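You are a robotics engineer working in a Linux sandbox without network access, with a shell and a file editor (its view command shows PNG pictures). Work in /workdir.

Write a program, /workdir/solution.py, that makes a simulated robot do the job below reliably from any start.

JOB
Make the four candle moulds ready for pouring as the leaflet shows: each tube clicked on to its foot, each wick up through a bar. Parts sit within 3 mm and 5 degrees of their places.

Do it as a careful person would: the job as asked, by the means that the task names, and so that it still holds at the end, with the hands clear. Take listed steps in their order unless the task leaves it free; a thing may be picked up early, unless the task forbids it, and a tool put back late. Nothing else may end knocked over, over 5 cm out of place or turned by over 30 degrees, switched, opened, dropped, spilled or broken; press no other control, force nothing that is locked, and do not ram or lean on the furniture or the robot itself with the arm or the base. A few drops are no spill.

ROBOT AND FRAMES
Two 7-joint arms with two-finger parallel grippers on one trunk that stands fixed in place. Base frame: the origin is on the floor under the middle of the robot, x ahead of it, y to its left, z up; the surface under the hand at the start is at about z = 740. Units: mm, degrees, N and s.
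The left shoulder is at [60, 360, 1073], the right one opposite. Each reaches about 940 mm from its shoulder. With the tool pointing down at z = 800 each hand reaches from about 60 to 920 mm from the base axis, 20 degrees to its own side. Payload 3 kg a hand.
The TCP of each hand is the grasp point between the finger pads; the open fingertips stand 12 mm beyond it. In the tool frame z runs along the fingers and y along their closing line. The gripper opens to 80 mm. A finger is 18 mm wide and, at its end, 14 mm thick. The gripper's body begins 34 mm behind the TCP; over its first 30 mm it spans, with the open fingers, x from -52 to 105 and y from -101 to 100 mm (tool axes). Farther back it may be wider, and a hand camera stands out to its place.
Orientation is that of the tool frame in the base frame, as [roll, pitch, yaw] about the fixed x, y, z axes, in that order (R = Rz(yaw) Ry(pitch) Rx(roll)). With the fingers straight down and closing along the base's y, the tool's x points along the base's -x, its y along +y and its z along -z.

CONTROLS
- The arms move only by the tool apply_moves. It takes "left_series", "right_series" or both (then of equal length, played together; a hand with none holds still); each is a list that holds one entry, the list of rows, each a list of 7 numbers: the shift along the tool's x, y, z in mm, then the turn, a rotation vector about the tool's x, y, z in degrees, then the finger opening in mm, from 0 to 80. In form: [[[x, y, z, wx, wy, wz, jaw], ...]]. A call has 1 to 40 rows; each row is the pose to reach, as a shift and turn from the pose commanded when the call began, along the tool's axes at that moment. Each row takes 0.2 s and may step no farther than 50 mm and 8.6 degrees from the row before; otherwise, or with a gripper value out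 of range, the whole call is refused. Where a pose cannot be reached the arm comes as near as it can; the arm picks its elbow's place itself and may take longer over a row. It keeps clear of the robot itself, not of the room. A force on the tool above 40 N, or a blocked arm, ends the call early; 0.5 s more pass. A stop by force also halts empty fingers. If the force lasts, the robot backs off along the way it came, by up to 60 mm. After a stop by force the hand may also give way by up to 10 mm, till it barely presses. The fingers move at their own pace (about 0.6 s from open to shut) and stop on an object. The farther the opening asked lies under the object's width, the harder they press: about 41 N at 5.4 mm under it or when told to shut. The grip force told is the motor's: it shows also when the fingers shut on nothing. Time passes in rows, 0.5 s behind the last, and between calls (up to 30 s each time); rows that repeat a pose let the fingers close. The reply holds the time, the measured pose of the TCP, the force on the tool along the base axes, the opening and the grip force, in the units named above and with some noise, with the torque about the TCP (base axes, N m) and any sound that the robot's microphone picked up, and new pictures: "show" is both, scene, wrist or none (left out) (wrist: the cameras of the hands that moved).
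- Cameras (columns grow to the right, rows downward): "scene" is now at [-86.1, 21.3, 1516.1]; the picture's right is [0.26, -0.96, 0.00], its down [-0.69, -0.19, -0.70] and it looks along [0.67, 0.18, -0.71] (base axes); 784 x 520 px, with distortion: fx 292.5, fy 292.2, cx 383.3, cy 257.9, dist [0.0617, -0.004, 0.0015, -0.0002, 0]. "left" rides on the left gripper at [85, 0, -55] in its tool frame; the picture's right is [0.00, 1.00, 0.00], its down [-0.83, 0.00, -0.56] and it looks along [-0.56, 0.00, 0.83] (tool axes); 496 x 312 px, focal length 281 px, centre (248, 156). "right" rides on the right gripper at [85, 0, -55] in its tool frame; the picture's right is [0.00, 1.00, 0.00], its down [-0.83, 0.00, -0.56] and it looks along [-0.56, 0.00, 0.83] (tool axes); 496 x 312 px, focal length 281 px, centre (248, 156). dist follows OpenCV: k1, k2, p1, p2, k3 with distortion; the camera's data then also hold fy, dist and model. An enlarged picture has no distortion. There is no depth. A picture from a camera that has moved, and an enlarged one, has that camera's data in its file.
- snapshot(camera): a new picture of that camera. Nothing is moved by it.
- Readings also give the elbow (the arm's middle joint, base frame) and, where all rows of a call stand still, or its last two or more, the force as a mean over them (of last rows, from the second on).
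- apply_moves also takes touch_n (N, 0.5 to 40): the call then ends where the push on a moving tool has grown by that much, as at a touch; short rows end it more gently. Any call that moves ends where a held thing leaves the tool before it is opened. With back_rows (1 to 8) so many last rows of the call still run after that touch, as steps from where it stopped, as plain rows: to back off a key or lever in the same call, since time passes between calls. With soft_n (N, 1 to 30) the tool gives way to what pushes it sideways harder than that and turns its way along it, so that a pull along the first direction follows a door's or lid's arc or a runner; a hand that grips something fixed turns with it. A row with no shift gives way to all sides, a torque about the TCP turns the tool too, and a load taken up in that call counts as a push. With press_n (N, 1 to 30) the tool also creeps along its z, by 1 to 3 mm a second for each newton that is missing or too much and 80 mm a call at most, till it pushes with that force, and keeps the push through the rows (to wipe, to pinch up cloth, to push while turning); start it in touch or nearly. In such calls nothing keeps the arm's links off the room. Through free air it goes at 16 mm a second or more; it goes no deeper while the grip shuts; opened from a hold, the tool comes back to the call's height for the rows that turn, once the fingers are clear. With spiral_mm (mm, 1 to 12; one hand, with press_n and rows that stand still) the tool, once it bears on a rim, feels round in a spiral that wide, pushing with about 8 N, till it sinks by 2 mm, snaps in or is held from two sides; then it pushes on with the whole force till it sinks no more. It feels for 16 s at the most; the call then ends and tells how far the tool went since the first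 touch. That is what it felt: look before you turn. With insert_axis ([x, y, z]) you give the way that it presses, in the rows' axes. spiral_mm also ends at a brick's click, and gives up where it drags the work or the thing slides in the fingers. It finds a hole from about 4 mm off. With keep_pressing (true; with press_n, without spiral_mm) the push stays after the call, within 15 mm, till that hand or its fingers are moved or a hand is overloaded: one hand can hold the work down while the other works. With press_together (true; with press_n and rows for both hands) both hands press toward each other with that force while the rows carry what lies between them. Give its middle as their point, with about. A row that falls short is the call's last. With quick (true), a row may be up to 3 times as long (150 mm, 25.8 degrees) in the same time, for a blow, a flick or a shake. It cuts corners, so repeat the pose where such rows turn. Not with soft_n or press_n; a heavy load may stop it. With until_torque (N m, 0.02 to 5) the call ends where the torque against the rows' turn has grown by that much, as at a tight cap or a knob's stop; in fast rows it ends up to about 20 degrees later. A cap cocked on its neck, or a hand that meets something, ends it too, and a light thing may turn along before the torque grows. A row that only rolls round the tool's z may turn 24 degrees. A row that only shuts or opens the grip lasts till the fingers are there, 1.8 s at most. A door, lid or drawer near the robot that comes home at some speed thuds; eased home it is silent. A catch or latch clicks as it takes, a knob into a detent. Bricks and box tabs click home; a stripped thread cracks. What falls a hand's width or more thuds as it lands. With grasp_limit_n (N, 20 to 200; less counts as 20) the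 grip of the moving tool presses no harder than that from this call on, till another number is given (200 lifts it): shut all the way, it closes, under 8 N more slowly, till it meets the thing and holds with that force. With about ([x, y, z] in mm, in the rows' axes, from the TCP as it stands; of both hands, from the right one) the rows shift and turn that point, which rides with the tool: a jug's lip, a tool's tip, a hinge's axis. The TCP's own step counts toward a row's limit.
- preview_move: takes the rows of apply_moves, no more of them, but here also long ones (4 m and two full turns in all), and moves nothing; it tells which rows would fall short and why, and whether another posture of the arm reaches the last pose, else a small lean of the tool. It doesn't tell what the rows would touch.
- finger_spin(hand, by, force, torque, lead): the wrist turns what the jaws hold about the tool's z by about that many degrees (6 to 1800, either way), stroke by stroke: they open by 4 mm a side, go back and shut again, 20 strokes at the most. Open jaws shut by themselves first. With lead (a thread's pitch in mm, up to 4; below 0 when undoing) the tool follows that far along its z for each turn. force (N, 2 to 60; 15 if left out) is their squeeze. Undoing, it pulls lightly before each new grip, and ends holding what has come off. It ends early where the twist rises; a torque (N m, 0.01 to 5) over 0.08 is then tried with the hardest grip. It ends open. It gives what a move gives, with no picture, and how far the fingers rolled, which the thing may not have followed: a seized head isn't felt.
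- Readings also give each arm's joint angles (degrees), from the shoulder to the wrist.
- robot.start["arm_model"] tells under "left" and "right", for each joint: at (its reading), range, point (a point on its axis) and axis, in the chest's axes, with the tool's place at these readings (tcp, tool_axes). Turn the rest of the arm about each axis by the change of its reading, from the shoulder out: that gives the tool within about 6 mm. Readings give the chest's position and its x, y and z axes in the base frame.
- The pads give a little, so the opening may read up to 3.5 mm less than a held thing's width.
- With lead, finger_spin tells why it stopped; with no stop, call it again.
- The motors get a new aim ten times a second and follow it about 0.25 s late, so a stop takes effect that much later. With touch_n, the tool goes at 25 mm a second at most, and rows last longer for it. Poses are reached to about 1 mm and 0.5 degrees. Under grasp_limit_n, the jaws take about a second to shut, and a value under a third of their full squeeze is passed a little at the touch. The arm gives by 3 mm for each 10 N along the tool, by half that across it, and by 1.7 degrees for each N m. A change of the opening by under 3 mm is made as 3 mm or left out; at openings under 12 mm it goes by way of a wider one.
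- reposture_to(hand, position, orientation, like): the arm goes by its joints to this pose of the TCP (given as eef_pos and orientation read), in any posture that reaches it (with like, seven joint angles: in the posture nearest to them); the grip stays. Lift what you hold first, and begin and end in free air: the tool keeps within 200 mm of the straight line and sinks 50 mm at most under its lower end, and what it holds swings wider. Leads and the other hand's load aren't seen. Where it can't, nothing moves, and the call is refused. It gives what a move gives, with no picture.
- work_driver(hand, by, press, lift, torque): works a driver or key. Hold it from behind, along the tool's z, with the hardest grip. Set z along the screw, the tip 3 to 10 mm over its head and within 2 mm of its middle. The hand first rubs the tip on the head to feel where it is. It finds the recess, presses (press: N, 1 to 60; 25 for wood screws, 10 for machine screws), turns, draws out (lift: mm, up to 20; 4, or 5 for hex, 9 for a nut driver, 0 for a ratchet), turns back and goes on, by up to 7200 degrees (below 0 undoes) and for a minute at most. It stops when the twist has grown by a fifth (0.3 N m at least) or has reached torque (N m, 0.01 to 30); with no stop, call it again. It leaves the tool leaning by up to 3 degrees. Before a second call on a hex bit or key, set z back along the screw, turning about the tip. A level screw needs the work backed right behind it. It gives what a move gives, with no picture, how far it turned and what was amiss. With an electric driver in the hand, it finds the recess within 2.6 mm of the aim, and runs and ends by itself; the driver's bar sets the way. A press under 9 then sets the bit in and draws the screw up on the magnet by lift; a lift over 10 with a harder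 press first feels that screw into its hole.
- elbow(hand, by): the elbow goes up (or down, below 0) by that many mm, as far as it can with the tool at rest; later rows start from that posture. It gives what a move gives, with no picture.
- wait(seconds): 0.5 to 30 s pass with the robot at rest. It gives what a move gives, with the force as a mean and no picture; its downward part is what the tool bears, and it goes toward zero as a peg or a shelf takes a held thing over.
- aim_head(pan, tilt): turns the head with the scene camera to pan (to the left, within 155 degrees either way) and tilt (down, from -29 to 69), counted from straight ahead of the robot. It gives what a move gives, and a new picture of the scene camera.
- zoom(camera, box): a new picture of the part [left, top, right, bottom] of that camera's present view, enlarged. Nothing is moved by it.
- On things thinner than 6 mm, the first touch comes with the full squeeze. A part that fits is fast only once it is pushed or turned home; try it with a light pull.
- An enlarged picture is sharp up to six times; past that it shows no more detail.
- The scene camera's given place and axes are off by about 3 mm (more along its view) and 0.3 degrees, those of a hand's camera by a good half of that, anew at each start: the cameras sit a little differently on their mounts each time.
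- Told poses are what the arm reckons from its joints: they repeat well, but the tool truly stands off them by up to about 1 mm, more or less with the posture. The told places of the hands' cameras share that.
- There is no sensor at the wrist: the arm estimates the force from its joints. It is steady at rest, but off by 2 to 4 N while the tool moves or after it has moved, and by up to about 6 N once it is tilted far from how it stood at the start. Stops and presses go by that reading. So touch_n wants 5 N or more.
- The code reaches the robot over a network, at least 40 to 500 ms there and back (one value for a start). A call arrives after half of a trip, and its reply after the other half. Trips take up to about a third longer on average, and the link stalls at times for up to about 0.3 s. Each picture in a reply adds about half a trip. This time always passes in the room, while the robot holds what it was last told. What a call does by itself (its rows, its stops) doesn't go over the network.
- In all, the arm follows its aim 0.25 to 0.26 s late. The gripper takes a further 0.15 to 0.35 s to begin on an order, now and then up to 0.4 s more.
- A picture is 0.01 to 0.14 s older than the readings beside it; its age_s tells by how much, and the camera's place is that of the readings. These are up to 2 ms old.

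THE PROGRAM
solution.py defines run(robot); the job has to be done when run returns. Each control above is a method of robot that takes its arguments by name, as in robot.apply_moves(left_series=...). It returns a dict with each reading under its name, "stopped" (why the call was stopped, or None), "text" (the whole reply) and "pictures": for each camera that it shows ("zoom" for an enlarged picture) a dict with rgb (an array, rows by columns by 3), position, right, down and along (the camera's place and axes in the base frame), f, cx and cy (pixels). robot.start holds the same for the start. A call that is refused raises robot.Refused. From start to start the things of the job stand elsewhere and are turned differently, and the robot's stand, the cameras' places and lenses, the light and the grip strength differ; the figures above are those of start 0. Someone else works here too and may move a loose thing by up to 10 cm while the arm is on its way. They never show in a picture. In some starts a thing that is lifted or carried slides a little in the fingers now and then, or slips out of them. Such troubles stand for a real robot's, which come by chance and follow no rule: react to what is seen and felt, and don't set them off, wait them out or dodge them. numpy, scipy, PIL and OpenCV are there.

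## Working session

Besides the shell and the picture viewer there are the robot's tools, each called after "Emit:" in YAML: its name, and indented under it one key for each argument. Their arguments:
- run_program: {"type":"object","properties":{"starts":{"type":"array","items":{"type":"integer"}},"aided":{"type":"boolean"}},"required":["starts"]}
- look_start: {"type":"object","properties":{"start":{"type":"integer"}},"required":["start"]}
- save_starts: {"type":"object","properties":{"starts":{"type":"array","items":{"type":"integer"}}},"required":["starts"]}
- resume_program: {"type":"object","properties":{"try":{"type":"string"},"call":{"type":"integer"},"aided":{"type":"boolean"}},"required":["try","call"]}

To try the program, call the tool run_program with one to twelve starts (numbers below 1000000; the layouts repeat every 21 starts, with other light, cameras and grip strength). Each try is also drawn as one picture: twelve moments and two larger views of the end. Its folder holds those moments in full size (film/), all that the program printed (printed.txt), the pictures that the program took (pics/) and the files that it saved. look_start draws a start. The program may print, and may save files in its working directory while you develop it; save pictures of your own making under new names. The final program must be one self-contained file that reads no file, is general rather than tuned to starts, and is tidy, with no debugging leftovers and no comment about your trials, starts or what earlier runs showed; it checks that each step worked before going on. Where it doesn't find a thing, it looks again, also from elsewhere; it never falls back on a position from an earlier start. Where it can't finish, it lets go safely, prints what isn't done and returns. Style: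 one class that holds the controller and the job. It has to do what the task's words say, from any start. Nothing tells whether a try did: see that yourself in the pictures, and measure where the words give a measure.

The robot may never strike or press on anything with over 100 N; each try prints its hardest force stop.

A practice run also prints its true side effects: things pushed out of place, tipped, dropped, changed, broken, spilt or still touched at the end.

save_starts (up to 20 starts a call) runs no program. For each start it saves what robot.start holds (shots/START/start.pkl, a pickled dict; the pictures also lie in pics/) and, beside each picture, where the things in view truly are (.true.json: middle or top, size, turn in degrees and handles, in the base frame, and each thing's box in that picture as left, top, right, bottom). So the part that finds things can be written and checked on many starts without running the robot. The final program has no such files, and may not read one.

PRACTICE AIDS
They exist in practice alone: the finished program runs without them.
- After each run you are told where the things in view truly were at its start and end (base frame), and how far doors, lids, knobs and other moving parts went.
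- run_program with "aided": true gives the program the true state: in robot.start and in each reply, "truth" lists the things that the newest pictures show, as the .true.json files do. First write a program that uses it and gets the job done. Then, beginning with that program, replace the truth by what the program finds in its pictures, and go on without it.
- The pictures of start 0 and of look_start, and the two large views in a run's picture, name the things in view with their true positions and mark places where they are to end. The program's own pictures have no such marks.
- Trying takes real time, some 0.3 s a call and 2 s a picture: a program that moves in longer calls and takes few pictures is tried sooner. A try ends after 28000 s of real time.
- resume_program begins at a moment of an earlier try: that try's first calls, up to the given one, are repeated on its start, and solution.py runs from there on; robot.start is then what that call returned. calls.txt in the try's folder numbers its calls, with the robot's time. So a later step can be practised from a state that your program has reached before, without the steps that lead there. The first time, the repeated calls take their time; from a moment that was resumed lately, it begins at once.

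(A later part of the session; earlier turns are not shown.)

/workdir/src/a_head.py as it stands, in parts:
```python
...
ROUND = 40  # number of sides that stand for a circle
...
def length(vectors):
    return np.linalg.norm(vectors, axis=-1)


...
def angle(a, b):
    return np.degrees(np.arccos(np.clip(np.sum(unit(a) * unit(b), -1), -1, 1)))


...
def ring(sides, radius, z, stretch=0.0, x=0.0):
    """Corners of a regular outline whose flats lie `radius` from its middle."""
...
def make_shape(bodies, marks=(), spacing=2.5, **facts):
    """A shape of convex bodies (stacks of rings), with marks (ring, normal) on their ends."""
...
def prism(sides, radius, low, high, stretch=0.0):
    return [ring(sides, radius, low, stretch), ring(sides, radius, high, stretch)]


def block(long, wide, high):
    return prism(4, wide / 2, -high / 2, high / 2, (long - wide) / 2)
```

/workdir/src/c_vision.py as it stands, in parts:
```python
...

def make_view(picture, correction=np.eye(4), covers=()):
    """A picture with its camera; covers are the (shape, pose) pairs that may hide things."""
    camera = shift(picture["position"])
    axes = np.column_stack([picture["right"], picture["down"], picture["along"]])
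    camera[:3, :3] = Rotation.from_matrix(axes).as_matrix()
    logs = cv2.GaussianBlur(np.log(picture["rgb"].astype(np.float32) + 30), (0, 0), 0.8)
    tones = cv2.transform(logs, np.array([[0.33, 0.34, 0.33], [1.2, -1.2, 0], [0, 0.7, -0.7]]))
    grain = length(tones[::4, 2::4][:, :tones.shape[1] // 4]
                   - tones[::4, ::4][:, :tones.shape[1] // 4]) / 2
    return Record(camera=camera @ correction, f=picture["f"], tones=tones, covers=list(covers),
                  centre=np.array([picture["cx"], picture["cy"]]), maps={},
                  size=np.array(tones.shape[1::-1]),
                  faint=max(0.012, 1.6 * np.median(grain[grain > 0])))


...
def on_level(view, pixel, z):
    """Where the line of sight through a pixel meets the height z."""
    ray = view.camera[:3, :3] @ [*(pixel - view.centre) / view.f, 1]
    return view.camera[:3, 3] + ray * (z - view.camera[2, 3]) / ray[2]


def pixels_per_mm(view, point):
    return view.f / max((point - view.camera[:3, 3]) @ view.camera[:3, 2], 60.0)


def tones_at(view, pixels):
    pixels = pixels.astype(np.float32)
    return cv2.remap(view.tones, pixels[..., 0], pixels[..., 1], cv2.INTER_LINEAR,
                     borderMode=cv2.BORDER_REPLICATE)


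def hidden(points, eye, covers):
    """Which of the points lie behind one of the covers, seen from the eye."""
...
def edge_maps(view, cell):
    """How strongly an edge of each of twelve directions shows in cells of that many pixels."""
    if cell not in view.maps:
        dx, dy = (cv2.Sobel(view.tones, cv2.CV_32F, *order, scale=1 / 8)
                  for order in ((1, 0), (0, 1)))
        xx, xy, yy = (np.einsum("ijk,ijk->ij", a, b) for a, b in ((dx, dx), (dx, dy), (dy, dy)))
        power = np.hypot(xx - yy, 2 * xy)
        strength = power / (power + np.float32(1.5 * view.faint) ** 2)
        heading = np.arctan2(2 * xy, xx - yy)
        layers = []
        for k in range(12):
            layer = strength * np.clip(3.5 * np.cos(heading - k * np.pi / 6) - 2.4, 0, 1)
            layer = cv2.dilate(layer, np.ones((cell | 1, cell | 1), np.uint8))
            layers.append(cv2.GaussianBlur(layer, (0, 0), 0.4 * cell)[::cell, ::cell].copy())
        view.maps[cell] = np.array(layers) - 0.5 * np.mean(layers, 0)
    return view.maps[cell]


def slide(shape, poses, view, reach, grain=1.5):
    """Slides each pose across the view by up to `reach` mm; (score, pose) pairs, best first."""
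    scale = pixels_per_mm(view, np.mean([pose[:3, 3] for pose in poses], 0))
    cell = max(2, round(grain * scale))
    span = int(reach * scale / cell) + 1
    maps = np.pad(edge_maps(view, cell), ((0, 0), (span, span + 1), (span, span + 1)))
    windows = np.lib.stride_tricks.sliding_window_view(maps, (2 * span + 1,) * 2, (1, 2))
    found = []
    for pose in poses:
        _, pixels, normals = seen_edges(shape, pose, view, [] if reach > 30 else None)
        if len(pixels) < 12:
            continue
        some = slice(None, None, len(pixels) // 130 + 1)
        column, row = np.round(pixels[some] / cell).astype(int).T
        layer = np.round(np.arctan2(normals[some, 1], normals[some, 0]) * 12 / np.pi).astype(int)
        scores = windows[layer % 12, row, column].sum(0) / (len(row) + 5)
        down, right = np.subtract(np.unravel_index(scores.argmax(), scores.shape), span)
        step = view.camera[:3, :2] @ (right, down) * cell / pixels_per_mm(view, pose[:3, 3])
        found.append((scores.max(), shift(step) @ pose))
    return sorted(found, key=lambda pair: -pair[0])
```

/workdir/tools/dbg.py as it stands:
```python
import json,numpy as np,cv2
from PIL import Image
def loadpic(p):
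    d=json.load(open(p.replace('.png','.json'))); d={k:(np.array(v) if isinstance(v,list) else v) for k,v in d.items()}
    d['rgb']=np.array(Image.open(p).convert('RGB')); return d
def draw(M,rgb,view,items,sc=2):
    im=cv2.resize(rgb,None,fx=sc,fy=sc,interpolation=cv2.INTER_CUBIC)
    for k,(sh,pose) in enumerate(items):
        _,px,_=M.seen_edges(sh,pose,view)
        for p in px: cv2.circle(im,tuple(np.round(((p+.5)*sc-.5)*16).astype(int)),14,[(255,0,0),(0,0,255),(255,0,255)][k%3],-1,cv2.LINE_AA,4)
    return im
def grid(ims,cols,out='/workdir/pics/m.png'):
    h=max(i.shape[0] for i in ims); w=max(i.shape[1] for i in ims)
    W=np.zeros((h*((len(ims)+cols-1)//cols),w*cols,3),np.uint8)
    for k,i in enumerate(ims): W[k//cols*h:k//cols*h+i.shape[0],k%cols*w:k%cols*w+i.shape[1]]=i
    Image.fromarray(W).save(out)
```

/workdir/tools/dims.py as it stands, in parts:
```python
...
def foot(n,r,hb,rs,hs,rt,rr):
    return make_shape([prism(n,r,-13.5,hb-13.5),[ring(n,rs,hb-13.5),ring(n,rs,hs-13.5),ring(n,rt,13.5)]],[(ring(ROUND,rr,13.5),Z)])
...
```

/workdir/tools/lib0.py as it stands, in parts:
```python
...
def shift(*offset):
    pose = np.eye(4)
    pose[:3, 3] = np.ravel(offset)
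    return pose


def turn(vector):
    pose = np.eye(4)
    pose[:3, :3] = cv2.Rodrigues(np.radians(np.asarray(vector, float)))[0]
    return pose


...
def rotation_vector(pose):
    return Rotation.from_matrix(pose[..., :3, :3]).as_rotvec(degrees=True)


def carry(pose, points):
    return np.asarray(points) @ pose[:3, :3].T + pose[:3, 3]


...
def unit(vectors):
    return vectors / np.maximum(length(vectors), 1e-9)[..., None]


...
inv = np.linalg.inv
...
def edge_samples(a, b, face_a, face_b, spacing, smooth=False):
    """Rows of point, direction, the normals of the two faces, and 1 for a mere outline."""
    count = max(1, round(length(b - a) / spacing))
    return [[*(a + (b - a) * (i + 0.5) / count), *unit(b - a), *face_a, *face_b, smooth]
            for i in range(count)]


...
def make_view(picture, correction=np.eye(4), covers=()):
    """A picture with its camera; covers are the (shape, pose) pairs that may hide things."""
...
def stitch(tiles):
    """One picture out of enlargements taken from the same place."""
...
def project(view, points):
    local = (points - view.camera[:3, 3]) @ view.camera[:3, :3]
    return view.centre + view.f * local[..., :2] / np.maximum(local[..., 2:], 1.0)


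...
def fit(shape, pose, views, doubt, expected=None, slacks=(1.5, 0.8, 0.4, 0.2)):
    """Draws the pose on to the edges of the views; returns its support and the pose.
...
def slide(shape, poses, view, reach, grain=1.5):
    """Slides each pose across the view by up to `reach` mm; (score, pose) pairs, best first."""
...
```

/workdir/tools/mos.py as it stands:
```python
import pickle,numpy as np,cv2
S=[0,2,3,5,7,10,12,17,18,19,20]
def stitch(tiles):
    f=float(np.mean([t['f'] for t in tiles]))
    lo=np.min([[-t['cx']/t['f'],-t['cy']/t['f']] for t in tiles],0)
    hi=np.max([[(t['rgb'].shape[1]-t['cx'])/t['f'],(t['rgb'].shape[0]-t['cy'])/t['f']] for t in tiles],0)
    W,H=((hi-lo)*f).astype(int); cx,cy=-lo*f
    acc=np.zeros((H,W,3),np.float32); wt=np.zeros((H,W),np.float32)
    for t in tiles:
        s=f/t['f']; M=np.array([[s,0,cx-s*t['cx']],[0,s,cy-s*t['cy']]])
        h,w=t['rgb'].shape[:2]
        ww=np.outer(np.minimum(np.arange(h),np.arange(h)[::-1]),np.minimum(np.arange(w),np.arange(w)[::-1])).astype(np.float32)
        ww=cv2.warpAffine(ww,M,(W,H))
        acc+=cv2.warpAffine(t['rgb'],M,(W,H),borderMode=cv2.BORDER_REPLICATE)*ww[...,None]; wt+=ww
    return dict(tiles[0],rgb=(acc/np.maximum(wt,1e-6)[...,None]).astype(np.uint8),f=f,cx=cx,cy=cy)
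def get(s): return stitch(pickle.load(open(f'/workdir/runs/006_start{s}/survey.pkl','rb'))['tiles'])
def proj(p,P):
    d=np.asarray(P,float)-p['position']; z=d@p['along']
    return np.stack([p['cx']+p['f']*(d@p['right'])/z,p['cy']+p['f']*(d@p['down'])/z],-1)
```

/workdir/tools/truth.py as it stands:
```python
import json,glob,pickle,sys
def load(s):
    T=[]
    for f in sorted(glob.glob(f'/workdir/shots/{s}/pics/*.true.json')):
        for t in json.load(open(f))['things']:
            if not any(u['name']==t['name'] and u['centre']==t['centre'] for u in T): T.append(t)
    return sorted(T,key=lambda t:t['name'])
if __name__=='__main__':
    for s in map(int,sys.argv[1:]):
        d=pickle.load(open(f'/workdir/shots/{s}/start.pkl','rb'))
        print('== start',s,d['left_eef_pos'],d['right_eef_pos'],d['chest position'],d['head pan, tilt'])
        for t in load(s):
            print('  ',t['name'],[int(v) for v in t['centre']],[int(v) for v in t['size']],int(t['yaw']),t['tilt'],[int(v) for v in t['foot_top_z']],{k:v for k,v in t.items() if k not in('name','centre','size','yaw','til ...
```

View /workdir/pics/m.png

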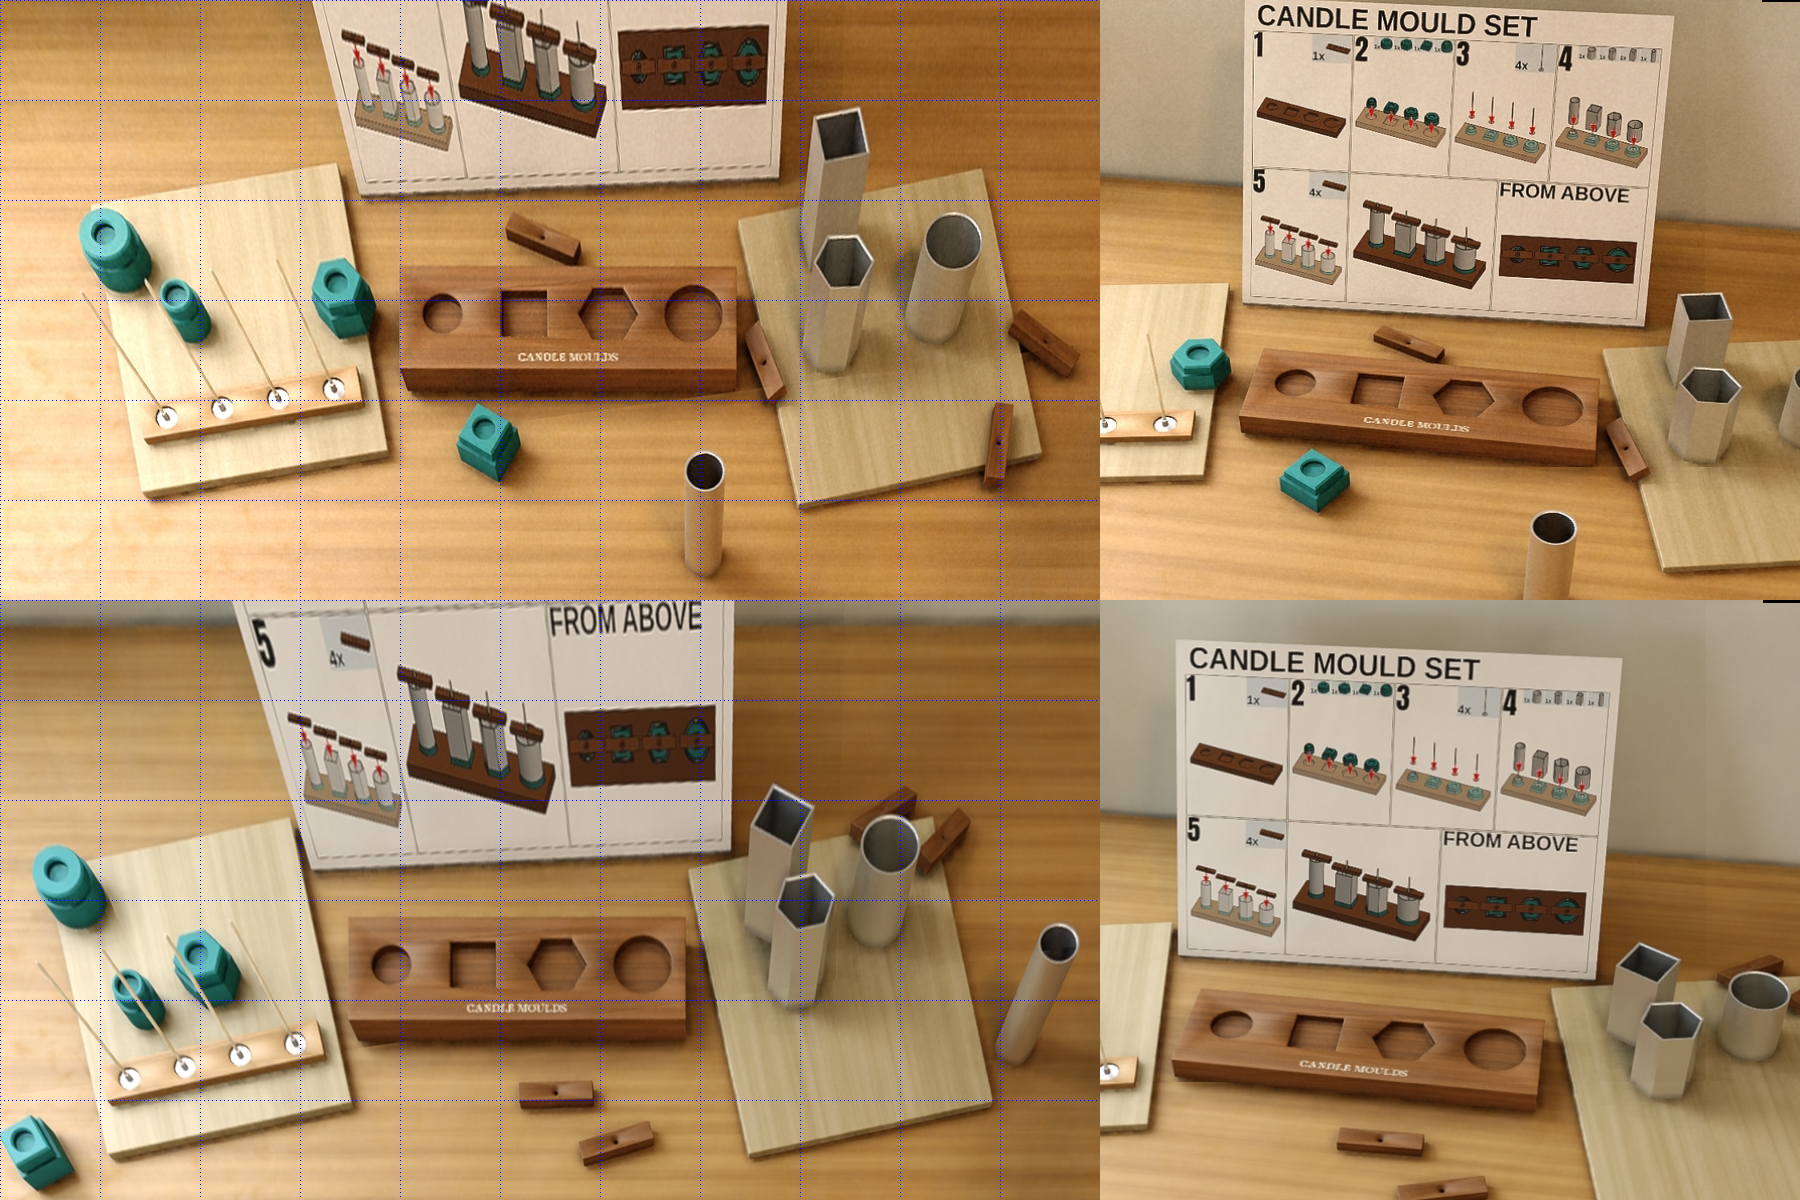

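```bash
cd /workdir
cat > tools/dims4.py <<'E'
import sys; sys.path.insert(0,'/workdir/tools')
import lib0 as M, pickle
from lib0 import *
from dbg import *
from mos import S
from scipy.optimize import least_squares
m=stitch(pickle.load(open(f'/workdir/runs/006_start19/survey.pkl','rb'))['tiles']); v=make_view(m)
px=np.array([(1177,41),(1622,58),(1595,379),(1178,355)])-(258,0)
def res(p):
    po=shift(p[0],p[1],743)@turn(Z*p[2])@turn(Y*p[3])
    return (project(v,carry(po,[[0,p[5],p[4]],[0,-p[5],p[4]],[0,-p[5],0],[0,p[5],0]])+[3.3,3.1,5.3])-px).ravel()
r=least_squares(res,[840,180,0,25,297,210]); print(r.x.round(1),r.fun.round(1))
ims=[]
d=pickle.load(open(f'/workdir/runs/006_start5/survey.pkl','rb'))
for jaw,rd,z in d['right'][1:]:
    tool=shift(rd['right_eef_pos']); tool[:3,:3]=Rotation.from_euler('xyz',rd['right_orientation'],degrees=True).as_matrix()
    v=make_view(z); v.camera=inv(tool)@v.camera; print(v.camera.round(4))
    g=np.arange(-20,20,.05); yy,zz=np.meshgrid(g+jaw/2,-g)
    p=project(v,np.stack([yy*0+8.8,yy,zz],-1)).astype(np.float32)
    im=cv2.remap(z['rgb'],p[...,0],p[...,1],cv2.INTER_CUBIC); im[::100,::4]=(255,0,0); im[::4,::100]=(255,0,0); ims.append(im)
grid(ims,2)
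E
time python3 tools/dims4.py
```

```text
[846.5 179.9   2.8  30.9 301.8 211.3] [-0.1 -0.5 -0.4  0.5  0.4 -0.   0.1  0.1]
[[-7.00000e-04 -8.27000e-01 -5.62100e-01  8.54285e+01]
 [ 1.00000e+00 -7.00000e-04 -3.00000e-04  1.30300e-01]
 [-2.00000e-04 -5.62100e-01  8.27000e-01 -5.53003e+01]
 [ 0.00000e+00  0.00000e+00  0.00000e+00  1.00000e+00]]
[[-6.00000e-04 -8.27000e-01 -5.62200e-01  8.52755e+01]
 [ 1.00000e+00 -1.50000e-03  1.00000e-03  1.62600e-01]
 [-1.70000e-03 -5.62200e-01  8.27000e-01 -5.53009e+01]
 [ 0.00000e+00  0.00000e+00  0.00000e+00  1.00000e+00]]
real	0m1.096s
user	0m1.198s
sys	0m0.112s
```

View /workdir/pics/m.png

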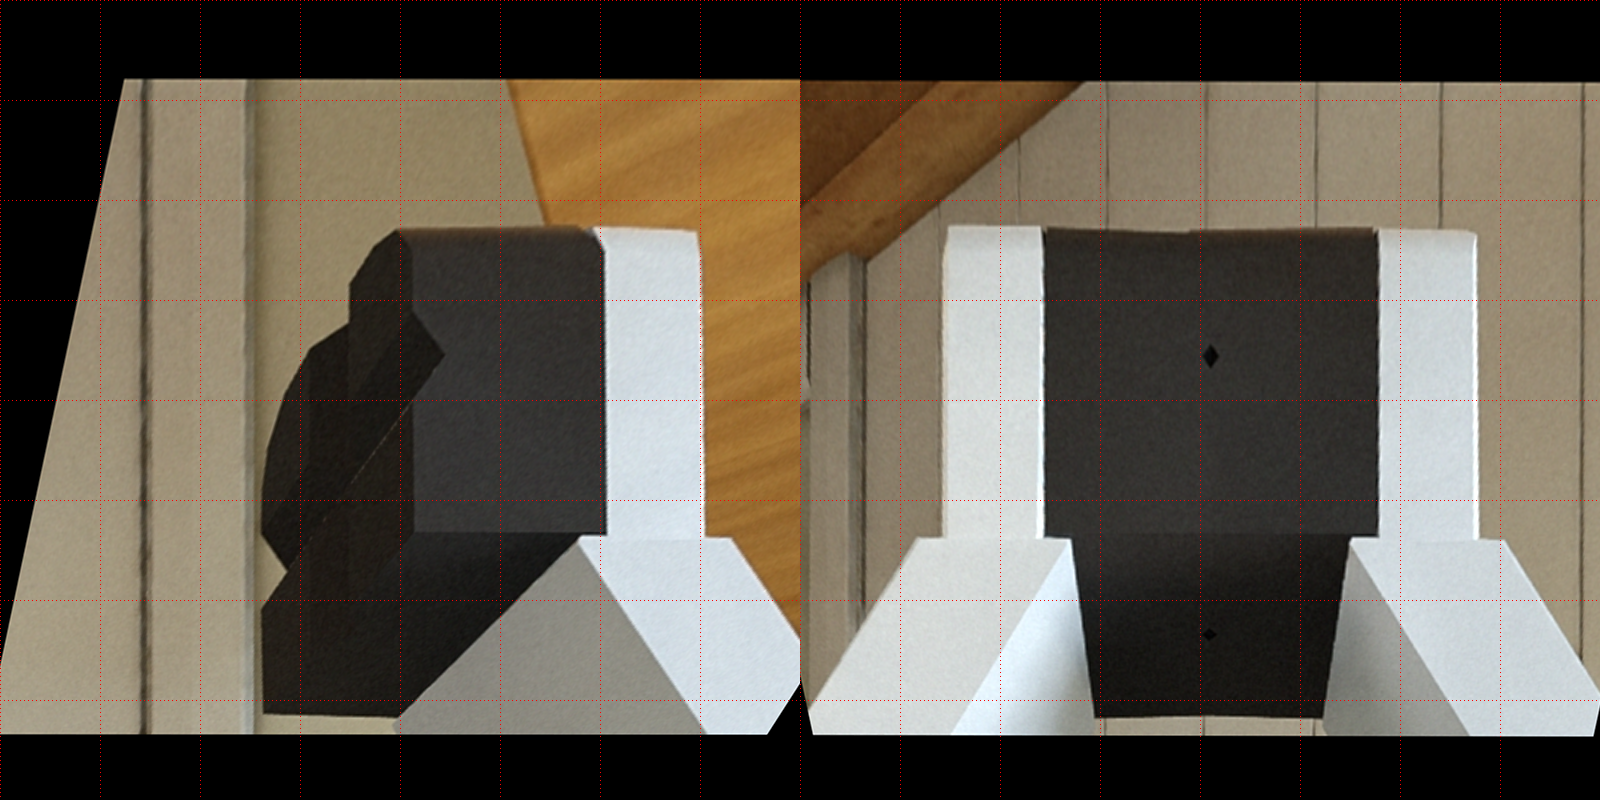

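```bash
cd /workdir; cat > tools/dims5.py <<'E'
import sys; sys.path.insert(0,'/workdir/tools')
import lib0 as M, pickle
from lib0 import *
from dbg import *
from mos import S
def fingers(a,b,c,d,zb,xe):
    lines=[((8.8,a,-4),(8.8,a,7)),((8.8,b,-4),(8.8,b,7)),((8.8,41,c),(8.8,53,c)),((7,d,zb),(-7,d,zb)),((xe,41,zb),(xe,47,zb))]
    e=[r for p,q in lines for s in (1,-1) for r in edge_samples(np.multiply(p,(1,s,1)),np.multiply(q,(1,s,1)),X,X,.5)]
    return Record(edges=np.array(e),hulls=[])
G=[];raw=[]
for s in S:
    d=pickle.load(open(f'/workdir/runs/006_start{s}/survey.pkl','rb'))
    for h in('left','right'):
        g=[]
        for jaw,rd,z in d[h][:2]:
            tool=shift(rd[h+'_eef_pos']); tool[:3,:3]=Rotation.from_euler('xyz',rd[h+'_orientation'],degrees=True).as_matrix()
            v=make_view(z); v.camera=inv(tool)@v.camera; v.faint=.04; g.append(v); raw.append(z['rgb'])
        G.append(g)
print(np.mean([v.camera for g in G for v in g],0).round(4), np.std([v.camera for g in G for v in g],0).round(4))
p=[49.6,54.5,9.5,48.2,-5.8,-8.8]; doubt=[2,2,2,.05,.05,.05]; sh=fingers(*p)
ray=unit(np.array([-76,0,57]))
poses=[max((fit(sh,slide(sh,[shift(ray*k)],v,4,.3)[0][1],g,doubt,np.eye(4),(.8,.4,.2,.1)) for k in(-2,0,2) for v in g),key=lambda r:r[0])[1] for g in G]
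for stp in (.15,.07):
    for i in range(1,len(p)):
        if i==4: continue
        best=[]
        for d in (-2,-1,0,1,2):
            q=list(p); q[i]+=d*stp; sh=fingers(*q)
            r=[fit(sh,po,g,doubt,np.eye(4),(.2,.1)) for po,g in zip(poses,G)]
            best.append((np.mean([x[0] for x in r]),q,[x[1] for x in r],r))
        sc,p,poses,r=max(best,key=lambda b:b[0])
print(sc,np.round(p,2),np.round([x[0] for x in r],2))
T=np.array([np.r_[po[:3,3],rotation_vector(po)] for po in poses]); print(T.mean(0).round(2),T.std(0).round(2))
C=T[:,:3]@G[0][0].camera[:3,:3]; print('cam axes',C.mean(0).round(2),C.std(0).round(2),np.abs(C).max(0).round(2))
sh=fingers(*p)
grid([draw(M,raw[2*k+j],G[k][j],[(sh,poses[k])],.9) for k in (0,1,4,5) for j in (0,1)],4)
E
time python3 tools/dims5.py
```

```text
[[ 1.00000e-04 -8.27000e-01 -5.62200e-01  8.50601e+01]
 [ 1.00000e+00  1.00000e-04 -0.00000e+00 -3.10000e-03]
 [ 1.00000e-04 -5.62200e-01  8.27000e-01 -5.53635e+01]
 [ 0.00000e+00  0.00000e+00  0.00000e+00  1.00000e+00]] [[0.001  0.0005 0.0008 0.2071]
 [0.     0.0009 0.001  0.1565]
 [0.0008 0.0008 0.0005 0.1511]
 [0.     0.     0.     0.    ]]
0.8125167586632298 [49.6  54.49  9.58 48.42 -5.8  -8.5 ] [0.81 0.81 0.79 0.88 0.75 0.87 0.81 0.86 0.78 0.82 0.78 0.87 0.8  0.87
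 0.78 0.87 0.76 0.86 0.56 0.86 0.82 0.87]
[-0.22 -0.1  -0.06  0.    0.    0.01] [1.35 0.99 1.71 0.08 0.01 0.05]
cam axes [-0.1   0.22  0.07] [0.99 1.07 1.89] [2.26 2.29 4.02]
real	0m6.305s
user	0m6.258s
sys	0m0.236s
```

View /workdir/pics/m.png

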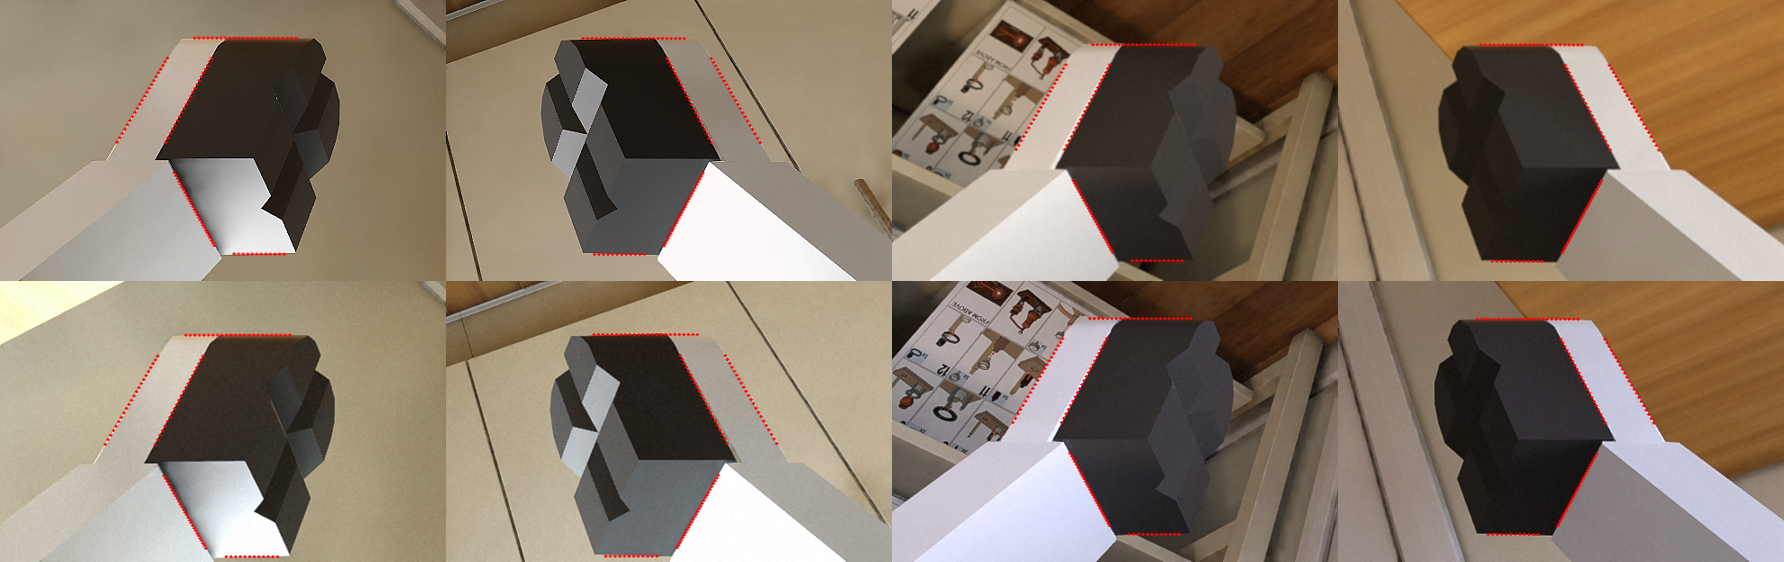

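```bash
cd /workdir; cat > src/b_parts.py <<'E'

# ---------------------------------------------------------------------------- the set

# name: sides, half width of the foot, place of the socket along the base, height of the tube
MOULDS = {"wide": (ROUND, 28, 123, 62), "hexagon": (6, 25, 39, 72),
          "square": (4, 22, -43, 82), "slim": (ROUND, 19, -123, 96)}
SOCKET_Y = 5.0       # the row of sockets lies off the base's middle line
SOCKET_FLOOR = 4.0   # over the base's middle
SHOULDER = 17.5      # where the tube rests, over the foot's bottom
RECESS_FLOOR = 22.0  # where the wick's tab rests, over the foot's bottom
LEANS = range(-170, 181, 10)
FLIP = turn(X * 180)


def spins(sides):
    """The turns about z that leave an outline as it is."""
    return [turn(Z * a) for a in np.arange(0, 360, 15 if sides == ROUND else 360 / sides)]


def rest(shape, tilt, period):
    """A way to lie on the level z = 0, and the turn after which that looks the same."""
    pose = turn(tilt)
    return shift(0, 0, -carry(pose, shape.corners)[:, 2].min()) @ pose, period


def grip(point, lean, width, cost=0.0, across=0):
    """The tool in a part's frame: pads on the point, leaning about their closing line."""
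    tool = turn(Z * across) @ shift(point) @ turn(Y * lean) @ FLIP @ shift(0, 0, -3)
    return Record(tool=tool, width=width, cost=cost)


def pad_reach(lean):
    """How far a leaning pad reaches below its middle."""
    return 3 + 6 * (abs(np.sin(np.radians(lean))) + abs(np.cos(np.radians(lean))))


def foot_shape(sides, radius):
    shoulder = SHOULDER - 13.5
    spigot = prism(sides, radius - 3.2, shoulder, 11.6) + [ring(sides, radius - 4.8, 13.5)]
    shape = make_shape([prism(sides, radius, -13.5, shoulder), spigot],
                       [(ring(ROUND, 12.1, 13.5), Z)], kind="foot", sides=sides)
    shape.twins = spins(sides)
    shape.rests = [rest(shape, X * 0, 360 / sides), rest(shape, X * 180, 360 / sides),
                   rest(shape, X * 90, 360)]
    shape.grips = [grip(Z * (pad_reach(a) - 3.8), a, 2 * radius) for a in LEANS if abs(a) <= 50]
    shape.grips += [grip(Z * -5, a, 2 * radius, 1.5) for a in LEANS if a % 20 == 0]
    return shape


def tube_shape(sides, radius, height):
    top = height / 2
    mouths = [(ring(sides, radius - 2, s * top), s * Z) for s in (1, -1)]
    shape = make_shape([prism(sides, radius, -top, top)], mouths, kind="tube", sides=sides)
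    shape.twins = spins(sides) + [FLIP @ spin for spin in spins(sides)]
    shape.rests = [rest(shape, X * 0, 360 / sides), rest(shape, X * 90, 180)]
    shape.grips = [grip(Z * (top - depth), a, 2 * radius, cost)
                   for depth, cost in ((18, 0), (9, 0.4)) for a in LEANS if abs(a) <= 70]
    return shape


def wick_shape():
    collar = [ring(ROUND, 3, -53), ring(ROUND, 2.3, -47)]
    rod = prism(ROUND, 1.6, -47, 53) + [ring(ROUND, 0.8, 55)]
    shape = make_shape([prism(ROUND, 10, -55, -53), collar, rod], kind="wick", sides=ROUND)
    shape.edges = shape.edges[shape.edges[:, 2] > -53.5]
    shape.twins = spins(ROUND)
    shape.rests = [rest(shape, X * 0, 1), rest(shape, X * 94.5, 360)]
    shape.grips = [grip(Z * 32, a, 3.2) for a in LEANS if abs(a) <= 50]
    shape.grips += [grip(Z * -12, a, 3.2, 1.5) for a in LEANS if 40 <= abs(a) <= 70]
    return shape


def bar_shape():
    holes = [(ring(12, 2.4, s * 5), s * Z) for s in (1, -1)]
    shape = make_shape([block(74, 18, 10)], holes, spacing=2, kind="bar", sides=2)
    shape.twins = spins(2) + [FLIP @ spin for spin in spins(2)]
    shape.rests = [rest(shape, X * 0, 180), rest(shape, X * 32, 360), rest(shape, X * 90, 180)]
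    shape.grips = [grip((x, 0, pad_reach(a) - 3.2), a, 18, abs(x) / 40)
                   for x in (0, -14, 14, -27, 27) for a in LEANS if abs(a) <= 50]
    shape.grips += [grip(Z * (pad_reach(a) - 3.2), a, 74, 3, 90) for a in LEANS if abs(a) <= 60]
    return shape


BASE = make_shape([block(330, 100, 24)],
                  [(ring(n, r + 0.55, 11.9, x=x) + Y * SOCKET_Y, Z) for n, r, x, _ in MOULDS.values()],
                  spacing=4, kind="base")
BASE.edges[np.isclose(BASE.edges[:, 2], 11.9), 2] = 10.7
BASE.rests = [rest(BASE, X * 0, 360)]
BOARD = make_shape([block(290, 250, 8)], spacing=6, kind="board")
BOARD.rests = [rest(BOARD, X * 0, 180)]
LEAFLET = make_shape([block(300, 422, 3)], spacing=10, kind="leaflet")
LEAFLET.rests = [rest(LEAFLET, Y * -59, 360)]

E
python3 - <<'E'
s=open('/workdir/src/b_parts.py').read()
s=s.replace('''                  [(ring(n, r + 0.55, 11.9, x=x) + Y * SOCKET_Y, Z) for n, r, x, _ in MOULDS.values()],
                  spacing=4, kind="base")
BASE.edges[np.isclose(BASE.edges[:, 2], 11.9), 2] = 10.7
''','''                  [(ring(sides, radius + 0.55, 10.7, x=x) + Y * SOCKET_Y, Z)
                   for sides, radius, x, _ in MOULDS.values()], spacing=4, kind="base")
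''')
open('/workdir/src/b_parts.py','w').write(s)
s=open('/workdir/src/c_vision.py').read()
s=s.replace('''        view.maps[cell] = np.array(layers) - 0.5 * np.mean(layers, 0)
''','''        layers = np.array(layers) - 0.5 * np.mean(layers, 0)
        view.maps[cell] = np.pad(layers, ((0, 0), (BORDER, BORDER + 1), (BORDER, BORDER + 1)))
''').replace('''    span = int(reach * scale / cell) + 1
    maps = np.pad(edge_maps(view, cell), ((0, 0), (span, span + 1), (span, span + 1)))
''','''    span = min(int(reach * scale / cell) + 1, BORDER)
    maps = edge_maps(view, cell)[:, BORDER - span:, BORDER - span:]
''').replace('''def make_view(''','''BORDER = 70  # cells by which a shape may be slid across a picture


def make_view(''').replace("[] if reach > 30 else None","[] if reach > 35 else None")
s+='''
def looks_right(shape, pose, view):
    """Whether the colours inside the outline suit this kind of thing."""
    points = carry(pose, 0.75 * shape.cloud[::len(shape.cloud) // 80 + 1])
    pixels = project(view, points[~hidden(points, view.camera[:3, 3], view.covers)])
    pixels = pixels[np.all((pixels > 0) & (pixels < view.size), 1)]
    if len(pixels) < 0.25 * len(points):
        return False
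    light, red, _ = tones_at(view, pixels[None])[0].T
    teal = np.mean(red < -0.25)
    if shape.kind != "bar":
        return teal > 0.6 if shape.kind == "foot" else teal < 0.4
    around = project(view, carry(pose, ring(ROUND, 22, 0, stretch=24)))
    light_around, red_around, _ = tones_at(view, around[None])[0].T
    return (np.quantile(light, 0.7) < np.quantile(light_around, 0.6)
            and np.median(red) > np.median(red_around) + 0.03)


def overlap(shape, pose, other_shape, other_pose):
    """Whether two things would lie well inside each other."""
    if length(pose[:3, 3] - other_pose[:3, 3]) > shape.radius + other_shape.radius:
        return False
    for a, b, relative in ((shape, other_shape, inv(other_pose) @ pose),
                           (other_shape, shape, inv(pose) @ other_pose)):
        points = carry(relative, 0.8 * a.cloud[::len(a.cloud) // 200 + 1])
        inside = np.any([(points @ h[:, :3].T < h[:, 3] + 2).all(1) for h in b.hulls], 0)
        if inside.mean() > 0.2:
            return True
    return False


def sweep(shape, view, spots, level, rests=None, reach=55, keep=8):
    """Seeks a shape resting near any of the spots; (support, pose) pairs, best first."""
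    large = shape.radius > 100
    grain = 5 if large else 2
    found = []
    for (resting, period), spot in product(rests or shape.rests, spots):
        arm = length(carry(resting, shape.corners)[:, :2]).max()
        count = int(np.ceil(np.radians(period) * arm / grain / 2.2))
        poses = [shift(*spot[:2], level) @ turn(Z * period * k / count) @ resting
                 for k in range(count)]
        for score, pose in slide(shape, poses, view, reach, grain)[:2]:
            pose[:3, 3] = on_level(view, project(view, pose[:3, 3]), level + resting[2, 3])
            found.append((score, pose))
    chosen = []
    for _, pose in sorted(found, key=lambda pair: -pair[0]):
        if len(chosen) < keep and looks_right(shape, pose, view) and not any(
                length(pose[:3, 3] - other[:3, 3]) < 8 and angle(pose[:3, 2], other[:3, 2]) < 20
                and (angle(pose[:3, 0], other[:3, 0]) < 20 or not large) for other in chosen):
            chosen.append(pose)
    doubt, slacks = ((20, 20, 1, 0.3, 0.3, 5), (8, 4, 2, 1, 0.5)) if large else (
        (8, 8, 2.5, 4, 4, 6), (2.5, 1.5, 0.8, 0.5))
    return sorted((fit(shape, pose, [view], doubt, slacks=slacks) for pose in chosen),
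                  key=lambda pair: -pair[0])


def spots_in(view, level, step):
    """Places on the table whose surroundings together fill the view."""
    spots, row = [], 0.0
    while row < view.size[1]:
        pitch = step * pixels_per_mm(view, on_level(view, (view.size[0] / 2, row), level))
        pitch = np.clip(pitch, 20, view.size[1] / 2)
        spots += [on_level(view, (column, row + pitch / 2), level)
                  for column in np.arange(pitch / 2, view.size[0], pitch)]
        row += pitch
    return [s for s in spots if np.all((s[:2] > WORKSPACE[0]) & (s[:2] < WORKSPACE[1]))]

'''
s=s.replace("BORDER = 70","WORKSPACE = np.array([(280, -600), (1090, 920)])  # the part of the table that is searched\nBORDER = 70")
open('/workdir/src/c_vision.py','w').write(s)
E
cat src/a_head.py src/b_parts.py src/c_vision.py > tools/lib0.py
cat > tools/surv.py <<'E'
import sys; sys.path.insert(0,'/workdir/tools')
import lib0 as M, pickle,time
from lib0 import *
from dbg import *
from truth import load
SH=[('base',BASE,1,'mould base'),('leaf',LEAFLET,1,''),('board',BOARD,2,'')]+[(n[:2]+'T',tube_shape(s,r-1,h),1,n+' mould tube') for n,(s,r,x,h) in MOULDS.items()]+[(n[:2]+'F',foot_shape(s,r),1,n+' mould foot') for n,(s,r,x,h) in MOULDS.items()]+[('wick',wick_shape(),4,'tabbed wick'),('bar',bar_shape(),4,'wick bar')]
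ims=[]
for s in map(int,sys.argv[1:]):
    m=stitch(pickle.load(open(f'/workdir/runs/006_start{s}/survey.pkl','rb'))['tiles']); v=make_view(m); T=load(s)
    items=[]; out=[]
    for nm,sh,cnt,tn in SH:
        t0=time.time(); big=sh.radius>100
        lv=740 if big else 745
        sp=spots_in(v,lv+sh.rests[0][0][2,3],200 if big else 100)
        c=sweep(sh,v,sp,lv,reach=110 if big else 55,keep=5+4*cnt,rests=sh.rests[:1] if sh.kind in('foot','wick') else sh.rests[:2])
        acc=[];o=''
        for sc,po in c:
            if any(overlap(sh,po,*i) for i in items if i[0] is not BOARD or sh is BOARD if not(sh is BOARD and i[0] is not BOARD)): continue
            if len(acc)==cnt: o+=' |%.2f'%sc; break
            if nm=='base':
                t=[t for t in T if t['name']==tn][0]; v.camera[:3,3]+=t['centre']-po[:3,3]; po[:3,3]=t['centre']
                o+=' yaw%.0f'%((np.degrees(np.arctan2(po[1,0],po[0,0]))-t['yaw']+180)%360-180)
            acc.append(po); items.append((sh,po))
            e=[length(po[:3,3]-t['centre']) for t in T if t['name']==tn]
            o+=' %.2f'%sc+('(%.0f)'%min(e) if e else '')
        if sh is not BOARD: v.covers+=[(sh,p) for p in acc]
        out.append(nm+o+(' %.1fs'%(time.time()-t0) if len(sys.argv)<4 else ''))
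    print(s,'; '.join(out))
    u,w=project(v,np.array([700,130,740])).astype(int); v.covers=[]
    ims.append(draw(M,m['rgb'],v,items,1)[w-230:w+280,u-750:u+750])
grid(ims[:3],1)
E
time python3 tools/surv.py 5 17
```

```text
5 base yaw-0 0.80(0) |0.36 1.8s; leaf 0.51 |0.30 1.0s; board 0.61 0.59 |0.38 0.5s; wiT 0.72 |0.68 1.4s; heT 0.68(1) |0.58 1.0s; sqT 0.71(1) |0.57 1.1s; slT 0.74(7) |0.50 1.0s; wiF 0.64(10) |0.45 0.1s; heF 0.61(7) |0.33 0.3s; sqF 0.70(4) |0.33 0.5s; slF 0.48(8) 0.1s; wick 0.76(561) 0.76(509) 0.71(10) 0.71(10) |0.70 0.2s; bar 0.78(4) 0.69(5) 0.61(382) 0.56(4) |0.55 1.9s
17 base yaw0 0.75(0) |0.41 1.6s; leaf 0.58 |0.50 1.0s; board 0.69 0.59 |0.45 0.4s; wiT 0.71 |0.62 1.3s; heT 0.70(2) |0.55 1.1s; sqT 0.63(178) |0.58 1.1s; slT 0.82(8) |0.57 1.0s; wiF 0.66(3) |0.45 0.1s; heF 0.63(10) |0.41 0.4s; sqF 0.60(5) |0.33 0.5s; slF 0.55(8) 0.1s; wick 0.76(10) 0.72(10) 0.72(9) 0.57(515) |0.56 0.2s; bar 0.72(5) 0.66(5) 0.64(5) 0.60(2) |0.56 1.9s
real	0m23.048s
user	0m22.954s
sys	0m0.312s
```

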